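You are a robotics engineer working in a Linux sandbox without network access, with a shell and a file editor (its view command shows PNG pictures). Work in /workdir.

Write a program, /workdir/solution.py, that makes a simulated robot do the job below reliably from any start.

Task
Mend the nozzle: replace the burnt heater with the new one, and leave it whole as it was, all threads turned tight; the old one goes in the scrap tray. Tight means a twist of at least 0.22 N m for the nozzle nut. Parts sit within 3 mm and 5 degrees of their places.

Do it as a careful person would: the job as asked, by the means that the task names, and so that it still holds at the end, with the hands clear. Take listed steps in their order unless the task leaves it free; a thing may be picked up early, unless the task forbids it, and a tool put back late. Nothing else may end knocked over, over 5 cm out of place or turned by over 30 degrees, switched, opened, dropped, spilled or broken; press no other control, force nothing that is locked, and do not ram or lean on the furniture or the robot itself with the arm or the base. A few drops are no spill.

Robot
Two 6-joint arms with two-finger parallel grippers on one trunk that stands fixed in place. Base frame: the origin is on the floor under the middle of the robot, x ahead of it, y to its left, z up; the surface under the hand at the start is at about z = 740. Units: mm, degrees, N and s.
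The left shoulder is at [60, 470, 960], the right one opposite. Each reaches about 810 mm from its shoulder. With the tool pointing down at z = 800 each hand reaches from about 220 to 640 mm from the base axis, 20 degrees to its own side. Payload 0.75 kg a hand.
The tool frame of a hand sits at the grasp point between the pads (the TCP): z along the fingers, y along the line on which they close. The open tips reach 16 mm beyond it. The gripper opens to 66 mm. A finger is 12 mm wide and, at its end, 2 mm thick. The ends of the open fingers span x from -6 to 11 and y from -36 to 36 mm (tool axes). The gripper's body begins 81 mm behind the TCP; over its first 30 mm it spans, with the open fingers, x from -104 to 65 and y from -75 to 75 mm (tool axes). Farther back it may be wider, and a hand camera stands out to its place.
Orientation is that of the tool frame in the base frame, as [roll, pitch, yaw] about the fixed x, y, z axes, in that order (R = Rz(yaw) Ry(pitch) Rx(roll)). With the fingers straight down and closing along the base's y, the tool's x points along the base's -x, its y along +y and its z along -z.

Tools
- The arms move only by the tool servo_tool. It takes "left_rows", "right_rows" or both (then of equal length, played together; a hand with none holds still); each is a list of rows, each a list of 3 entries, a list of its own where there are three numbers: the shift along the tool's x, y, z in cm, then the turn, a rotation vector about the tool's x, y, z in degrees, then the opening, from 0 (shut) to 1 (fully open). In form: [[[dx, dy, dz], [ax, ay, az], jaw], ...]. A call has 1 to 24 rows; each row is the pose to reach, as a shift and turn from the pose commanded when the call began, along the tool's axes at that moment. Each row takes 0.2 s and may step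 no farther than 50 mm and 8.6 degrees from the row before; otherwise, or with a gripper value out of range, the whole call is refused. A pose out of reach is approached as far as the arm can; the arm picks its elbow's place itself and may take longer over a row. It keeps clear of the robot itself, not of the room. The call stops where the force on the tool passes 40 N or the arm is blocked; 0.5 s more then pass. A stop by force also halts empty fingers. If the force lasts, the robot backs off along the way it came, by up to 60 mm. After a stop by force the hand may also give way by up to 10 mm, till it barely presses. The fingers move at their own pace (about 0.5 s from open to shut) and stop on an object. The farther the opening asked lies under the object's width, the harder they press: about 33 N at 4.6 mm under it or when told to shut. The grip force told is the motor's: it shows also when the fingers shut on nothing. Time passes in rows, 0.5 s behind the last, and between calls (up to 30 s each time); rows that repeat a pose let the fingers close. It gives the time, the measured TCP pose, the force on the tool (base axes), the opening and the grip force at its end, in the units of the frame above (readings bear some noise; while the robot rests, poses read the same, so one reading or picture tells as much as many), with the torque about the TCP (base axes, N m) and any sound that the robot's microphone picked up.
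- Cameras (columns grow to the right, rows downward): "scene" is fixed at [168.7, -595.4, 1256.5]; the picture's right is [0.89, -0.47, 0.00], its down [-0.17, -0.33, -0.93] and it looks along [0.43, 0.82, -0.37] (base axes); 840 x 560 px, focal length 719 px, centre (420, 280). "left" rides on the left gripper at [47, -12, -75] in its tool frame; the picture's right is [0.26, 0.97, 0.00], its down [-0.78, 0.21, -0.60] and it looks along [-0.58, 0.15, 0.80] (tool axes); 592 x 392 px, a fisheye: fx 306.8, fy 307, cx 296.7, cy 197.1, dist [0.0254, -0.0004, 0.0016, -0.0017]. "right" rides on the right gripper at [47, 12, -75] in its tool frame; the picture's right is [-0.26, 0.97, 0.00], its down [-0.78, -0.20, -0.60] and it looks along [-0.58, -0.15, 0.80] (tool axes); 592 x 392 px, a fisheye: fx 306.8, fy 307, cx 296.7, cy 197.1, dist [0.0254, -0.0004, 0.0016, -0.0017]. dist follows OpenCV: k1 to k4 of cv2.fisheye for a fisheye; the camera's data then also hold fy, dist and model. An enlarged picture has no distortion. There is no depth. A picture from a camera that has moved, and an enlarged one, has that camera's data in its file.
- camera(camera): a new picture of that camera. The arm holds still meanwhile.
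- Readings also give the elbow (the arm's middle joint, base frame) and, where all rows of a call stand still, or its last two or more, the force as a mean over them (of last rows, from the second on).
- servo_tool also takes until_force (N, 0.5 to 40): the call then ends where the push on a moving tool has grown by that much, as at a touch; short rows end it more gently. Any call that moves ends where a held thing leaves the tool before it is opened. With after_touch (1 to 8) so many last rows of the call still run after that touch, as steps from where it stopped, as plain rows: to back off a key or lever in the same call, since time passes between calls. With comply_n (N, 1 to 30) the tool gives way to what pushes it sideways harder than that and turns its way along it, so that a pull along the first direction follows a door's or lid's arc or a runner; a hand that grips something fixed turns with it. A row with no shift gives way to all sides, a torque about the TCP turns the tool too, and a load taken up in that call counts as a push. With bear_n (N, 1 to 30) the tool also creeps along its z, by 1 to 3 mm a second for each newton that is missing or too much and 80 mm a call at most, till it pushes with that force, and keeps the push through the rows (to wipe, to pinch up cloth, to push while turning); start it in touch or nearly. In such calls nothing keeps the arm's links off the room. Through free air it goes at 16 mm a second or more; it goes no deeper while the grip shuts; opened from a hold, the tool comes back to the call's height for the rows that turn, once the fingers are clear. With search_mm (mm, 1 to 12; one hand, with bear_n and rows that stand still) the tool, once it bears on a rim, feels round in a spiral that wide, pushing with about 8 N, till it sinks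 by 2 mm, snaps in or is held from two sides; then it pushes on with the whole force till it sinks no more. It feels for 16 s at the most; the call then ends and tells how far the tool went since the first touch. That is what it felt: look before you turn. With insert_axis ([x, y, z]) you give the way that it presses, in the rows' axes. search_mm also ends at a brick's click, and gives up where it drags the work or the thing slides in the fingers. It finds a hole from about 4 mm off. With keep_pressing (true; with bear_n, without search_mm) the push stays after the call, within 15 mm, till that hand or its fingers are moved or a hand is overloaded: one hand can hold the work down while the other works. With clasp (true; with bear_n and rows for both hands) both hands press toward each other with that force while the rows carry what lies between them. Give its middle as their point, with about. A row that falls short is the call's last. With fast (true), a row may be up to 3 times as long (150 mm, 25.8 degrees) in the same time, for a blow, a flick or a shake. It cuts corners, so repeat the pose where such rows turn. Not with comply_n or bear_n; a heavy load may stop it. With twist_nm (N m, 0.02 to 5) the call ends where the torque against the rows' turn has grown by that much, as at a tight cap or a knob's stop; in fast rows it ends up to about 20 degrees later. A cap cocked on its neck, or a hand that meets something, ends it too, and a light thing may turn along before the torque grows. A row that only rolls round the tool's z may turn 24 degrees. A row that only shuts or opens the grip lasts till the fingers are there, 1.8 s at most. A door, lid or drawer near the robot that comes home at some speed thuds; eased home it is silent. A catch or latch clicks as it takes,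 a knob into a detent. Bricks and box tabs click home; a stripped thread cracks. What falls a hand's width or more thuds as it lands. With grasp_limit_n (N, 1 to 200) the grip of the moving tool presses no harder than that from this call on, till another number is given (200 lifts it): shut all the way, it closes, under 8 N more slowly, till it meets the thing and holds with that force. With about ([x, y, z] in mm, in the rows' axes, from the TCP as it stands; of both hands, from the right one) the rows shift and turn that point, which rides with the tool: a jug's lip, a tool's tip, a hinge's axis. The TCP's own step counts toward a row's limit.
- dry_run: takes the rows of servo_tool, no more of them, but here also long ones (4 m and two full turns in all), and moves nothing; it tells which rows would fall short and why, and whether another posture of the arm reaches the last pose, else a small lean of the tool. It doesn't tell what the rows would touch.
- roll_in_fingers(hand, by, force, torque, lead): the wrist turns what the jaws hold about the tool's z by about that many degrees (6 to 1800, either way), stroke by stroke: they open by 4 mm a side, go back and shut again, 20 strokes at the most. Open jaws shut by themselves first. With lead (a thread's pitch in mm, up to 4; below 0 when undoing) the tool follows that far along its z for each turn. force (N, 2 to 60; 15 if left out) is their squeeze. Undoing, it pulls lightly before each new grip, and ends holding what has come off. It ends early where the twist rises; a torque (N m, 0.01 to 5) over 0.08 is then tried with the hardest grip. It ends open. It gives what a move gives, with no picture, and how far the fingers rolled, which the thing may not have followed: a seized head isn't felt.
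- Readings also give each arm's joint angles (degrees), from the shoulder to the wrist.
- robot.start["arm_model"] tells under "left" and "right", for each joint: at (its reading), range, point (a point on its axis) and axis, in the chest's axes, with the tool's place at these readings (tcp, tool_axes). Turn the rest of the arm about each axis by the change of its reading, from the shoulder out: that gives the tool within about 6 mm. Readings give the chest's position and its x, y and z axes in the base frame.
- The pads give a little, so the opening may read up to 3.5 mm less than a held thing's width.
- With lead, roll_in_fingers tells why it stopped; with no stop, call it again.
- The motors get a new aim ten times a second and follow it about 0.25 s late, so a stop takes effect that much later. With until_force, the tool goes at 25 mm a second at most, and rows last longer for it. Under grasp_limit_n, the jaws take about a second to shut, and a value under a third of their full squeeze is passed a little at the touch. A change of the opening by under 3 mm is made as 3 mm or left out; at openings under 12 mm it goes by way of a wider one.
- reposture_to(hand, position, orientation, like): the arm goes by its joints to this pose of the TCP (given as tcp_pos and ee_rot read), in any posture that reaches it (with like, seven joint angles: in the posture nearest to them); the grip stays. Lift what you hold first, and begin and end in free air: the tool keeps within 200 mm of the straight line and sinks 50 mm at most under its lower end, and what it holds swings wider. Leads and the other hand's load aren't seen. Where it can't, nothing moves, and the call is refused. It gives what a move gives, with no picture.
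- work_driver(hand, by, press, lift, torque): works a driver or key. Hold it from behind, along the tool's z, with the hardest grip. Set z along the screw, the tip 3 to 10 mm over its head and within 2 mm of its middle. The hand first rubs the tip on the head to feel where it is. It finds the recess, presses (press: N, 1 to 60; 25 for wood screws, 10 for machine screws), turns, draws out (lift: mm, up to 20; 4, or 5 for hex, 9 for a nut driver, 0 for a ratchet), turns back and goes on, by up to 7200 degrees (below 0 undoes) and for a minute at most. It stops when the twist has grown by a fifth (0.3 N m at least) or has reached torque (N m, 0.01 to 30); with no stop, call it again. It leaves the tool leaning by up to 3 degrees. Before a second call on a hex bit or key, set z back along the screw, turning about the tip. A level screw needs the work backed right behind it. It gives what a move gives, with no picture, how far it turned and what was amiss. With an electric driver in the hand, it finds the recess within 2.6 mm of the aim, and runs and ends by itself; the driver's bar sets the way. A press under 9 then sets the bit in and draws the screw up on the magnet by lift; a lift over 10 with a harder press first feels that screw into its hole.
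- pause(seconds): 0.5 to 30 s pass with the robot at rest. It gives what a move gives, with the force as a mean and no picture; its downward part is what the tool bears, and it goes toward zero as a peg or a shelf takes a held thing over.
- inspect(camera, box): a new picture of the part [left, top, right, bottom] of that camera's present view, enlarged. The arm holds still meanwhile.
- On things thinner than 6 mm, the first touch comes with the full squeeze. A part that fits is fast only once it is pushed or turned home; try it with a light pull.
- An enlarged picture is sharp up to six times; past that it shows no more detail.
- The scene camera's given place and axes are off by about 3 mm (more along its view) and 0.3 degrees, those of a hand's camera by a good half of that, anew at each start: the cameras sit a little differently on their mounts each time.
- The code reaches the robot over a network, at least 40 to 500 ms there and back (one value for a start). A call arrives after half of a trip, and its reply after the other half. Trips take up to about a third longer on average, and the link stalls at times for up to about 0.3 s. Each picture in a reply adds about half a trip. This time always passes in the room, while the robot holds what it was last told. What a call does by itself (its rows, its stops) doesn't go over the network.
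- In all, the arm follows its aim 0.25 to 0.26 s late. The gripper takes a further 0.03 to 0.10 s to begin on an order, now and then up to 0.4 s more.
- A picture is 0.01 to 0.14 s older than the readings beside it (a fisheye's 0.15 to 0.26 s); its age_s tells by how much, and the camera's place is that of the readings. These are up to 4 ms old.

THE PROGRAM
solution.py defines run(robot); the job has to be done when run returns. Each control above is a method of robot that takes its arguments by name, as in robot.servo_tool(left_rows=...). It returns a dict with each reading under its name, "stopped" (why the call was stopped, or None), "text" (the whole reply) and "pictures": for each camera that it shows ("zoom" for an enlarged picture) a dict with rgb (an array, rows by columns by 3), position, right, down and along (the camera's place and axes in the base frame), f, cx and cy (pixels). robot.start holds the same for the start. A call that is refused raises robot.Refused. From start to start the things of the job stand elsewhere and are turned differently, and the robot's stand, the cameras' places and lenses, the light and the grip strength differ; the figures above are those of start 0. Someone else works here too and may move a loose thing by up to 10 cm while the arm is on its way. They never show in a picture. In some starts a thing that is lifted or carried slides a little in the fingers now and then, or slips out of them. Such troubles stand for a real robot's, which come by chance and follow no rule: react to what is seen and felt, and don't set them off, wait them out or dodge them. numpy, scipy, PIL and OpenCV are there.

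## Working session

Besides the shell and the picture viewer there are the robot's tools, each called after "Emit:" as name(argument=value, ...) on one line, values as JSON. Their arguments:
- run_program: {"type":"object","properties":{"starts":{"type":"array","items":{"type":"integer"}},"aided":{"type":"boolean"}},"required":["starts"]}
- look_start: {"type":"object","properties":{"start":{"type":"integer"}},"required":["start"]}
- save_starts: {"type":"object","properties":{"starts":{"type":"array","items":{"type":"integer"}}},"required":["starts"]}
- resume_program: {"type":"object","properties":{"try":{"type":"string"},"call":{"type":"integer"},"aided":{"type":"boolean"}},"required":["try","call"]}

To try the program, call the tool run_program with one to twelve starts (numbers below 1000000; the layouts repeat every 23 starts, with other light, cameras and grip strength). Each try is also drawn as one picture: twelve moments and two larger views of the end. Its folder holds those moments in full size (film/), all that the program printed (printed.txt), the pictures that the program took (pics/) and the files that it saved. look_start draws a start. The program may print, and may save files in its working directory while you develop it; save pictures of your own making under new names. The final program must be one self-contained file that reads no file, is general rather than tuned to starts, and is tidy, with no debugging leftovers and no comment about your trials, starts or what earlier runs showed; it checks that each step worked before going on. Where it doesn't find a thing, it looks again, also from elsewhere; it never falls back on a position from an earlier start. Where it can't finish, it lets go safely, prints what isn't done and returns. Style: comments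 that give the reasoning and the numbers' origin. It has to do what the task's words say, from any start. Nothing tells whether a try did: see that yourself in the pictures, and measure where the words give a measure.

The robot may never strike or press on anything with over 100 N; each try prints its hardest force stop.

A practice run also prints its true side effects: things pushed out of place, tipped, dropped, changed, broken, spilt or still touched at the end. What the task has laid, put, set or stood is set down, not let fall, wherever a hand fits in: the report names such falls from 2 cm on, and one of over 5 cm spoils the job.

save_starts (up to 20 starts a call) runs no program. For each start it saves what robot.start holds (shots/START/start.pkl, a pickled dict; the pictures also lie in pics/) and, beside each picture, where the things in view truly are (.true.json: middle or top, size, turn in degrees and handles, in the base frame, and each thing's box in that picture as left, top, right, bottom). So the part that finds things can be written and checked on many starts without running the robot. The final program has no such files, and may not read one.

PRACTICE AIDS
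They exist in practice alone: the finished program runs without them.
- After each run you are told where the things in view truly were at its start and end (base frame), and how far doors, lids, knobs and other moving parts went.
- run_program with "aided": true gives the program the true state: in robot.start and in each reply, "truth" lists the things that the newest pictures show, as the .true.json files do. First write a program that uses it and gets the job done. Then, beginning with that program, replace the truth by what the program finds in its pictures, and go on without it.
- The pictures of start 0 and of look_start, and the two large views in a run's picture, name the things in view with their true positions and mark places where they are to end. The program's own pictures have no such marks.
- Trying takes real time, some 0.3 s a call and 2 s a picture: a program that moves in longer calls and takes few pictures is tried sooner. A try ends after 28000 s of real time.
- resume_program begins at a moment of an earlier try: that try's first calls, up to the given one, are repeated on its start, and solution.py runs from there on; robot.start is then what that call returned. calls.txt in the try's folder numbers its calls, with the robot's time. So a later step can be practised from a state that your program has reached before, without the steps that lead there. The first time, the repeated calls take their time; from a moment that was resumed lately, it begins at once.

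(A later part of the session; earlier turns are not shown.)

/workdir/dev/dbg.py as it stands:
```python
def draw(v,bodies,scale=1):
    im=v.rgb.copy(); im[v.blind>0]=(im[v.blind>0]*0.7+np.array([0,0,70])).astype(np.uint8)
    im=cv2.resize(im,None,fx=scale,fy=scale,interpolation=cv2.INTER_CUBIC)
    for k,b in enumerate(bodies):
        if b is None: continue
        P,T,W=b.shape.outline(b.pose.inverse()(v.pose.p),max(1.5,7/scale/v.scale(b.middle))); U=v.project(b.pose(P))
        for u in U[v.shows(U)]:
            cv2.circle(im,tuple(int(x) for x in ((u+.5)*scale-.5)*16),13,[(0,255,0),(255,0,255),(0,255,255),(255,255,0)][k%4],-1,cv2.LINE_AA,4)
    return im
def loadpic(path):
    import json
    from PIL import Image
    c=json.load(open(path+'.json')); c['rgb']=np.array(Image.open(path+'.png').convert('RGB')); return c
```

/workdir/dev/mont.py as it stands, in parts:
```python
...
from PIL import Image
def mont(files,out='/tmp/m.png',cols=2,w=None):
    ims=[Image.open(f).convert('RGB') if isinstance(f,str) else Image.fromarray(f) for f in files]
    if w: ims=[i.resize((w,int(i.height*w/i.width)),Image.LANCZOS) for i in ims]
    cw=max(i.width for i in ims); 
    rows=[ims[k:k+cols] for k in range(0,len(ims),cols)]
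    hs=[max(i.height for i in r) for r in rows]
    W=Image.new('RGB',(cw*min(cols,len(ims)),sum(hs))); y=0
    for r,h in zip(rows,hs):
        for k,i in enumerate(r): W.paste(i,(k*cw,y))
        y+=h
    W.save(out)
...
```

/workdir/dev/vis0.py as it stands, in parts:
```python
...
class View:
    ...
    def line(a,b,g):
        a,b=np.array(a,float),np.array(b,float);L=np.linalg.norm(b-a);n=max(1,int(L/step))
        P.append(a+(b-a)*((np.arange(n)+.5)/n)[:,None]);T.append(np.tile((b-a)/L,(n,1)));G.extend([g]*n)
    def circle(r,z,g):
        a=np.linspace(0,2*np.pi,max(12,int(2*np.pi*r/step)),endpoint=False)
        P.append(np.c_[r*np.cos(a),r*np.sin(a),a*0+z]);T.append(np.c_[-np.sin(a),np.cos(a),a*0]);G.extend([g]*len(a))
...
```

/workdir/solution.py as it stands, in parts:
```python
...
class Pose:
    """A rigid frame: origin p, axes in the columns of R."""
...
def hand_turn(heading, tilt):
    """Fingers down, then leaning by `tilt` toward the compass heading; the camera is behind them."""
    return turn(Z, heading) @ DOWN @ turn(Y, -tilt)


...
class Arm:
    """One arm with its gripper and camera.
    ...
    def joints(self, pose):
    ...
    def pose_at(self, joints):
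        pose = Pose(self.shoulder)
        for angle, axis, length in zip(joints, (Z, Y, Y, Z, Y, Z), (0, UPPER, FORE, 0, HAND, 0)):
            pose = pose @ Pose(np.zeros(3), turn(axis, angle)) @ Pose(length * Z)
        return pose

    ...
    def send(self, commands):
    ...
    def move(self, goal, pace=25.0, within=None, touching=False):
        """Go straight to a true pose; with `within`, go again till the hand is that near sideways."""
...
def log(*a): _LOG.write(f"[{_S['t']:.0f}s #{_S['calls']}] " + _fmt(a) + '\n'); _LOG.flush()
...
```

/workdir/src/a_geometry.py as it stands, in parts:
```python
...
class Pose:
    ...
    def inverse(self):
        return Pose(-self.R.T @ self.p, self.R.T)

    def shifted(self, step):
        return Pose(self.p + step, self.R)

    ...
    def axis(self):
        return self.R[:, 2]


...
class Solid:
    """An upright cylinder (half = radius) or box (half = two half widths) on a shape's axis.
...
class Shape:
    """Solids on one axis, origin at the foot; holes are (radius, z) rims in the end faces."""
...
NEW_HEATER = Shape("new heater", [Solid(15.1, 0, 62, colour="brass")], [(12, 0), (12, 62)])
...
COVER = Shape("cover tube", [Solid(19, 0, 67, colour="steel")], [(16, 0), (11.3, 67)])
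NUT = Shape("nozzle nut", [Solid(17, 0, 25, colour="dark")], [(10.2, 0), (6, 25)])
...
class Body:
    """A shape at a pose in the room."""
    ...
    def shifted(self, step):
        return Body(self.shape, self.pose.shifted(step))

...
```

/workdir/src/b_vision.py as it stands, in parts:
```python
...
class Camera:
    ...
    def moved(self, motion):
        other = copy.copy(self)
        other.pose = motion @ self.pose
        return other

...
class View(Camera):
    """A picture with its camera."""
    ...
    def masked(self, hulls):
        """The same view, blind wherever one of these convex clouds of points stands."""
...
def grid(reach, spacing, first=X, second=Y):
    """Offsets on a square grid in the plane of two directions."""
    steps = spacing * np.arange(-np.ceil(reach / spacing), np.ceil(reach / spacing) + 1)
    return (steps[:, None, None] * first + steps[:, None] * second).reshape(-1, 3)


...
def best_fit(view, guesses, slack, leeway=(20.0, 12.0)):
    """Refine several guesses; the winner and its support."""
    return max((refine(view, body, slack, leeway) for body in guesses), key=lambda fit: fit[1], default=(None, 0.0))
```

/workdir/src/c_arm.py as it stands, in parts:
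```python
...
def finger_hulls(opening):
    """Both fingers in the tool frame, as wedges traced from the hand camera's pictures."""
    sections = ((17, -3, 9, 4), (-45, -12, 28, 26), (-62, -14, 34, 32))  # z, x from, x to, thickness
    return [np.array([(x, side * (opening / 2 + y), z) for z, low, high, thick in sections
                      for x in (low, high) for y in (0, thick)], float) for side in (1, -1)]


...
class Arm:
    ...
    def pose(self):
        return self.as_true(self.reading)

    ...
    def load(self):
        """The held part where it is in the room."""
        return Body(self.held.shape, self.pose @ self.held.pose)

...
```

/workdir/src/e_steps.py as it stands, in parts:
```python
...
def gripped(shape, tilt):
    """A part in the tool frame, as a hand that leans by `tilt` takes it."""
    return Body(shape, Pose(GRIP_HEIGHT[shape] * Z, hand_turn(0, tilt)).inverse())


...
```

```bash
cd /workdir; cat > dev/e6.py <<'EOF'

import pickle
def run(robot):
    A=Arm(robot,'left'); log=[]
    goal=Pose([470,215,950],hand_turn(-32,15)); A.move(goal); 
    def rec(tag): log.append((tag,A.joints(A.command),A.joints(A.reading),A.reading.p.copy()))
    rec('start')
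    for j,st in ((2,.15),(4,.12),(0,.06),(3,.1),(1,.3)):
        for s in [1]*9+[-1]*16+[1]*10:
            q=A.joints(A.command); q[j]+=s*st; A.send([A.pose_at(q)]*2); rec(j)
    pickle.dump(log,open('log.pkl','wb'))
EOF
cat src/a_*.py src/b_*.py src/c_*.py dev/e6.py > solution.py
```

```text
(no output)
```

Emit:
run_program(starts=[0], aided=true)

```text
start 0: the program ran to its end; ended at 177 s after 176 calls; force stops 0; side effects: none; picture: runs/009_start0/film.png
truly, at the start (base frame, mm): insulating ring middle [490.0, 200.0, 787.0], turned -90.0 degrees; new heater middle [617.0, 241.0, 771.0], turned 145.0 degrees; cover tube middle [490.0, 200.0, 825.0], turned -90.0 degrees; copper tip middle [490.0, 200.0, 877.0], turned -90.0 degrees; nozzle nut middle [490.0, 200.0, 872.0], turned -90.0 degrees; scrap top [560.0, -40.0, 744.0], turned -90.0 degrees; geared core middle [360.0, 580.0, 780.0], turned -81.0 degrees; scrap tray middle [560.0, -40.0, 757.0], turned -90.0 degrees; tip holder middle [570.0, 570.0, 751.0], turned -90.0 degrees
truly, at the end (base frame, mm): insulating ring middle [490.0, 200.0, 787.0], turned -90.0 degrees; new heater middle [617.0, 241.0, 771.0], turned 145.0 degrees; cover tube middle [490.0, 200.0, 825.0], turned -90.0 degrees; copper tip middle [490.0, 200.0, 877.0], turned -90.0 degrees; nozzle nut middle [490.0, 200.0, 872.0], turned -90.0 degrees; scrap top [560.0, -40.0, 744.0], turned -90.0 degrees; leaflet middle [772.0, 193.0, 873.0], turned -92.0 degrees; scrap tray middle [560.0, -40.0, 757.0], turned -90.0 degrees; geared core middle [360.0, 580.0, 780.0], turned -81.0 degrees; tip holder middle [570.0, 570.0, 751.0], turned -90.0 degrees
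```

```bash
cd /workdir; python3 - <<'E'
import pickle,numpy as np,cv2
log=pickle.load(open('runs/009_start0/log.pkl','rb'))
C=np.array([e[1] for e in log]);Q=np.array([e[2] for e in log]);T=[e[0] for e in log]
try:
    import matplotlib; matplotlib.use('Agg'); import matplotlib.pyplot as P
    f,ax=P.subplots(6,1,figsize=(16,12))
    for j in range(6): ax[j].plot(C[:,j],'.-'); ax[j].plot(Q[:,j],'.-'); ax[j].grid()
    P.tight_layout(); P.savefig('/tmp/m.png')
except ImportError:
    im=np.full((1200,1600,3),255,np.uint8)
    for j in range(6):
        m=(C[:,j].max()+C[:,j].min())/2; sc=180/max(np.ptp(np.r_[C[:,j],Q[:,j]]),1); m=(np.r_[C[:,j],Q[:,j]].max()+np.r_[C[:,j],Q[:,j]].min())/2
        for a,col in ((C,(255,0,0)),(Q,(0,0,255))):
            p=np.c_[40+np.arange(len(a))*8.8,100+200*j-(a[:,j]-m)*sc].astype(np.int32); cv2.polylines(im,[p],False,col,1,cv2.LINE_AA)
            for x in p: cv2.circle(im,tuple(map(int,x)),2,col,-1)
        cv2.putText(im,f'q{j+1} span {180/sc:.2f} deg',(5,20+200*j),0,.6,(0,0,0),1); cv2.line(im,(0,200*j),(1600,200*j),(180,180,180))
    cv2.imwrite('/tmp/m.png',im)
E
```

```text
(no output)
```

View /tmp/m.png

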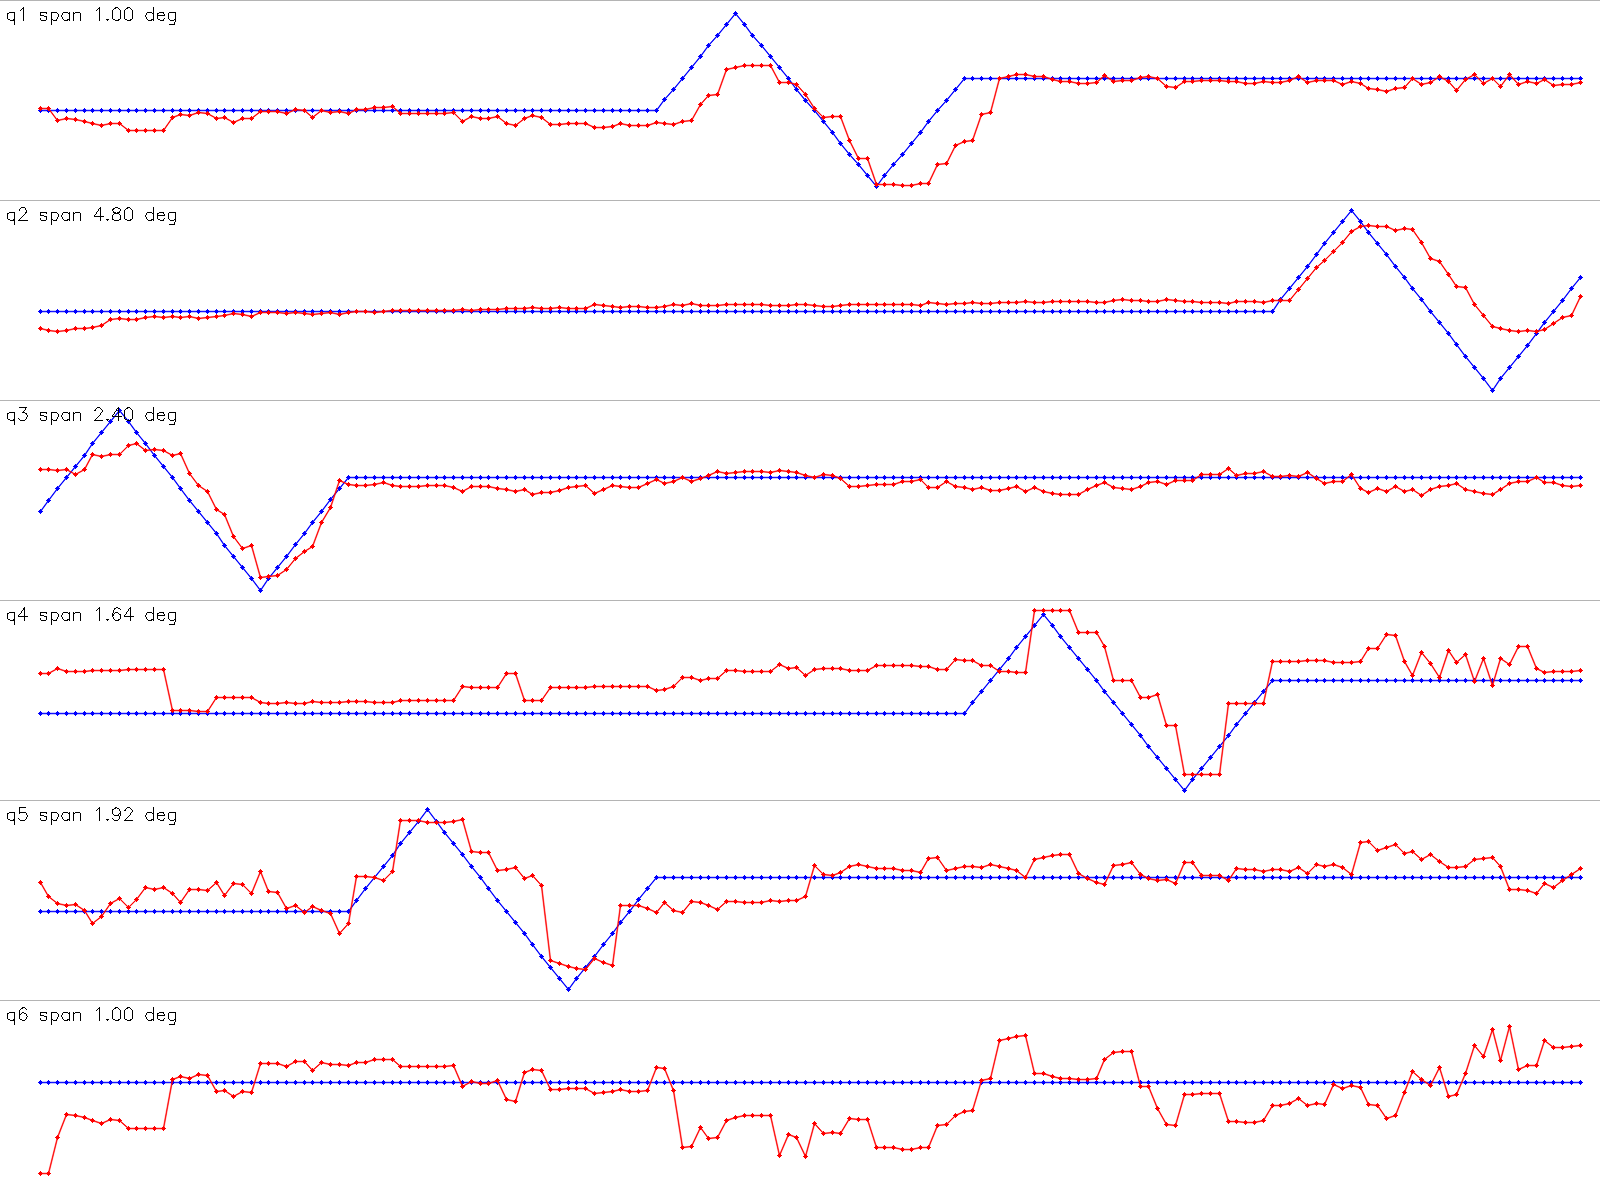

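```bash
cd /workdir; cat > /tmp/e.py <<'EOF'
for f in ('src/a_geometry.py','src/b_vision.py','src/c_arm.py','src/d_job.py','src/e_steps.py','dev/dbg.py'): exec(open(f).read())
import sys,pickle,itertools; sys.path.insert(0,'dev'); from mont import mont
np.set_printoptions(precision=2,suppress=True,linewidth=190)
class R: pass
r=R(); r.start=pickle.load(open('shots/0/start.pkl','rb')); A=Arm(r,'left')
def held_view(n,w):
    v=View(loadpic(f'runs/008_start0/pics/{n:03d}_zoom')); T=v.pose@A.lens.pose.inverse()
    return v.moved(T.inverse()).masked(finger_hulls(w))
ims=[]
for n in (98,100,109):
    v=held_view(n,29.7); res=[]
    for ro,ri in itertools.product((14.9,15.1,15.3),(11.2,11.5,11.8,12.1)):
        S=Shape('h',[Solid(ro,0,62,colour='brass')],[(ri,62)])
        g=gripped(NEW_HEATER,15).pose
        b,s=best_fit(v,[Body(S,g.shifted([x,0,z])) for x in (0,2,4) for z in (-10,-8,-6)],0.8,(5.,5.))
        res.append((round(s,3),ro,ri,b))
    res.sort(key=lambda x:-x[0]); b=res[0][3]; print(n,[x[:3] for x in res[:5]],b.pose(47*Z),np.degrees(np.arcsin(b.pose.axis[:2]))); 
    if n!=100: ims.append(draw(v,[b],1.5))
for n in (69,71,129,131,141):
    v=held_view(n,37.7); res=[]
    for ro,ri in itertools.product((18.8,19,19.2),(11,11.3,11.6)):
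        S=Shape('h',[Solid(ro,0,67)],[(ri,67)])
        g=gripped(COVER,15).pose
        b,s=best_fit(v,[Body(S,g.shifted([x,0,z])) for x in (0,1.5,3) for z in (-3,-1.5,0)],0.8,(5.,5.))
        res.append((round(s,3),ro,ri,b))
    res.sort(key=lambda x:-x[0]); b=res[0][3]; print(n,[x[:3] for x in res[:5]],b.pose(52*Z),np.degrees(np.arcsin(b.pose.axis[:2])))
    if n in (71,129):
        b=Body(Shape('h',b.shape.solids,b.shape.holes+[(19,63.5)]),b.pose); ims.append(draw(v,[b],1.5))
for n in (50,52,160,162,170):
    v=held_view(n,33.2); res=[]
    for ro,ri in itertools.product((16.8,17,17.2),(5.4,5.7,6)):
        S=Shape('h',[Solid(ro,0,25)],[(ri,25)])
        g=gripped(NUT,15).pose
        b,s=best_fit(v,[Body(S,g.shifted([x,0,z])) for x in (0,1.5,3) for z in (-1.5,0)],0.8,(5.,5.))
        res.append((round(s,3),ro,ri,b))
    res.sort(key=lambda x:-x[0]); b=res[0][3]; print(n,[x[:3] for x in res[:5]],b.pose(21*Z),np.degrees(np.arcsin(b.pose.axis[:2])))
    if n in (52,170): ims.append(draw(v,[b],1.5))
mont(ims,cols=3,w=640)
EOF
export OMP_NUM_THREADS=1 OPENBLAS_NUM_THREADS=1; time python3 /tmp/e.py | sed 's/np.float64//g'
```

```text
Traceback (most recent call last):
  File "/tmp/e.py", line 11, in <module>
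    v=held_view(n,29.7); res=[]
  File "/tmp/e.py", line 7, in held_view
    v=View(loadpic(f'runs/008_start0/pics/{n:03d}_zoom')); T=v.pose@A.lens.pose.inverse()
           ~~~~~~~^^^^^^^^^^^^^^^^^^^^^^^^^^^^^^^^^^^^^^
  File "<string>", line 13, in loadpic
FileNotFoundError: [Errno 2] No such file or directory: 'runs/008_start0/pics/098_zoom.json'

real	0m0.469s
user	0m0.302s
sys	0m0.060s
```

View /tmp/m.png

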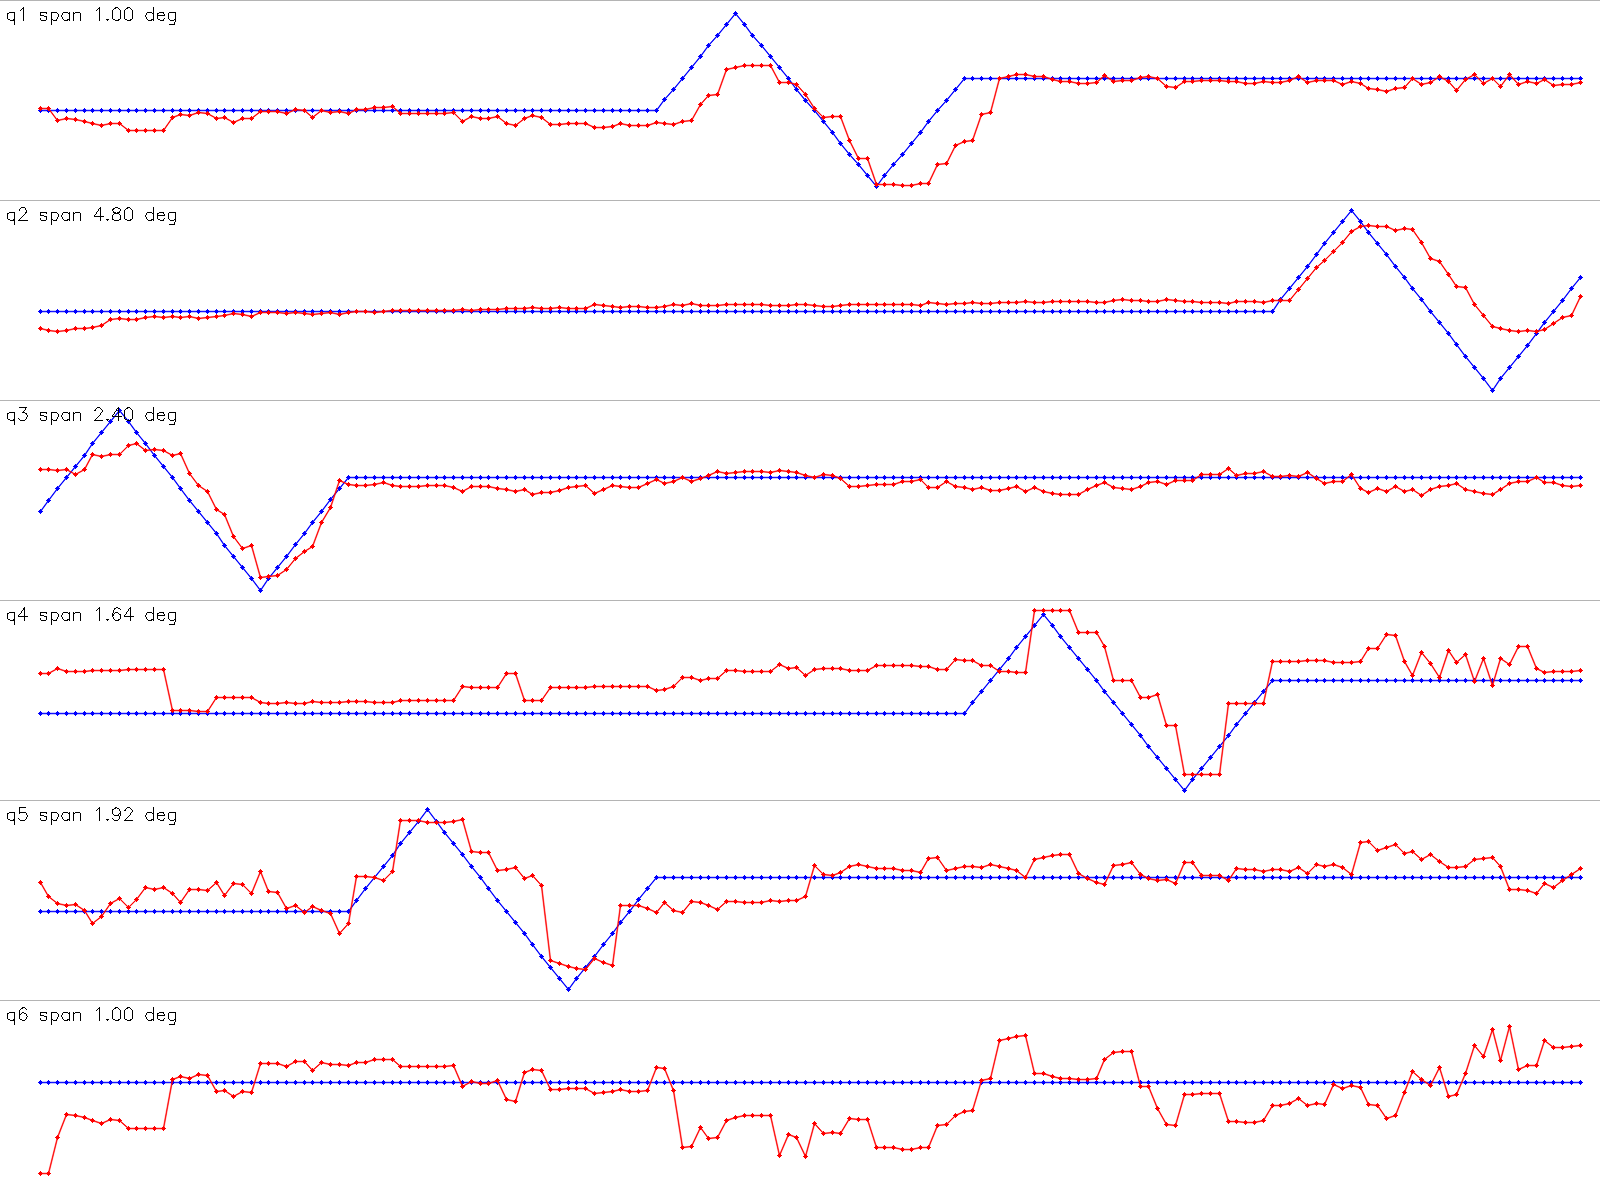

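```bash
cd /workdir; ls runs/008_start0/pics | grep png | tr '\n' ' '; du -sh runs/008_start0; df -h . | tail -1
```

```text
000_left.png 000_right.png 000_scene.png 001_scene.png 005_zoom.png 006_zoom.png 009_zoom.png 014_zoom.png 056_left.png 058_zoom.png 064_zoom.png 067_zoom.png 074_zoom.png 077_left.png 079_zoom.png 088_zoom.png 090_zoom.png 097_zoom.png 100_zoom.png 106_zoom.png 108_zoom.png 115_zoom.png 118_zoom.png 122_zoom.png 125_zoom.png 126_zoom.png 131_zoom.png 135_zoom.png 136_zoom.png 149_zoom.png 150_zoom.png 153_zoom.png 157_zoom.png 159_zoom.png 160_zoom.png 165_zoom.png 170_zoom.png 171_zoom.png 184_zoom.png 185_zoom.png 187_zoom.png 191_zoom.png 194_zoom.png 195_zoom.png 199_zoom.png 202_zoom.png 203_zoom.png 215_zoom.png 216_zoom.png 218_zoom.png 222_zoom.png 234_zoom.png 278_zoom.png 279_zoom.png 26M	runs/008_start0
/dev/vda        252G  1.6G   80G   2% /
```

```bash
cd /workdir; python3 - <<'E'
s=open('/tmp/e.py').read()
s=s.replace("v=View(loadpic(f'runs/008_start0/pics/{n:03d}_zoom'))","import glob; v=View(loadpic(sorted(glob.glob('runs/008_start0/pics/*zoom.png'))[n-4][:-4]))")
s=s.replace("(98,100,109)","(21,22,25)").replace("n!=100","n!=22").replace("(69,71,129,131,141)","(13,14,30,31,34)").replace("(71,129)","(14,30)").replace("(50,52,160,162,170)","(9,10,39,40,43)").replace("(52,170)","(10,43)")
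open('/tmp/e.py','w').write(s)
E
export OMP_NUM_THREADS=1 OPENBLAS_NUM_THREADS=1; time python3 /tmp/e.py | sed 's/np.float64//g'
```

```text
21 [((0.642), 15.3, 11.8), ((0.617), 15.1, 11.8), ((0.612), 15.3, 12.1), ((0.6), 14.9, 11.5), ((0.599), 15.1, 11.5)] [ 2.96  0.23 -8.78] [-13.99  -0.41]
22 [((0.643), 15.3, 11.8), ((0.619), 15.3, 12.1), ((0.604), 15.1, 11.5), ((0.603), 15.1, 12.1), ((0.602), 15.3, 11.5)] [ 2.96  0.23 -8.76] [-14.03  -0.5 ]
25 [((0.637), 15.3, 11.8), ((0.618), 15.1, 12.1), ((0.616), 14.9, 12.1), ((0.613), 15.1, 11.5), ((0.612), 15.3, 12.1)] [ 2.95  0.21 -8.73] [-14.07  -0.36]
13 [((0.698), 19.2, 11.3), ((0.669), 19, 11.3), ((0.662), 19, 11), ((0.662), 19.2, 11), ((0.646), 19.2, 11.6)] [ 1.7  -0.06 -2.58] [-14.82  -0.13]
14 [((0.739), 19.2, 11.3), ((0.716), 19.2, 11), ((0.682), 19, 11), ((0.659), 19.2, 11.6), ((0.62), 19, 11.6)] [ 1.66 -0.   -2.51] [-14.78  -0.15]
30 [((0.748), 19.2, 11.3), ((0.719), 19.2, 11), ((0.674), 19.2, 11.6), ((0.578), 19, 11.6), ((0.569), 18.8, 11.3)] [ 1.11  0.   -0.08] [-14.73  -0.19]
31 [((0.737), 19.2, 11.3), ((0.736), 19.2, 11), ((0.638), 19.2, 11.6), ((0.623), 19, 11.3), ((0.613), 19, 11.6)] [0.98 0.03 0.13] [-14.87  -0.21]
34 [((0.739), 19.2, 11.3), ((0.725), 19.2, 11), ((0.658), 19.2, 11.6), ((0.628), 19, 11), ((0.626), 19, 11.6)] [ 1.15 -0.02 -0.1 ] [-14.79  -0.12]
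9 [((0.783), 17.2, 5.7), ((0.77), 17.2, 6), ((0.767), 17, 6), ((0.766), 17, 5.4), ((0.765), 17.2, 5.4)] [0.25 0.19 0.01] [-13.61  -0.34]
10 [((0.817), 17.2, 5.7), ((0.814), 17.2, 6), ((0.812), 17, 6), ((0.804), 17.2, 5.4), ((0.803), 17, 5.4)] [ 0.28  0.17 -0.02] [-13.55  -0.26]
39 [((0.781), 16.8, 5.7), ((0.781), 16.8, 6), ((0.78), 16.8, 5.4), ((0.78), 17, 6), ((0.778), 17.2, 5.7)] [ 2.65 -0.03 -1.51] [-15.72   0.13]
40 [((0.779), 16.8, 5.4), ((0.779), 17.2, 5.7), ((0.777), 17, 5.4), ((0.773), 17, 5.7), ((0.759), 17, 6)] [ 2.9  -0.08 -1.43] [-14.66  -0.22]
43 [((0.774), 16.8, 5.4), ((0.77), 17, 5.4), ((0.751), 17.2, 5.4), ((0.751), 17.2, 5.7), ((0.746), 17, 5.7)] [ 2.89 -0.07 -1.41] [-14.66  -0.3 ]
real	0m20.053s
user	0m19.544s
sys	0m0.117s
```

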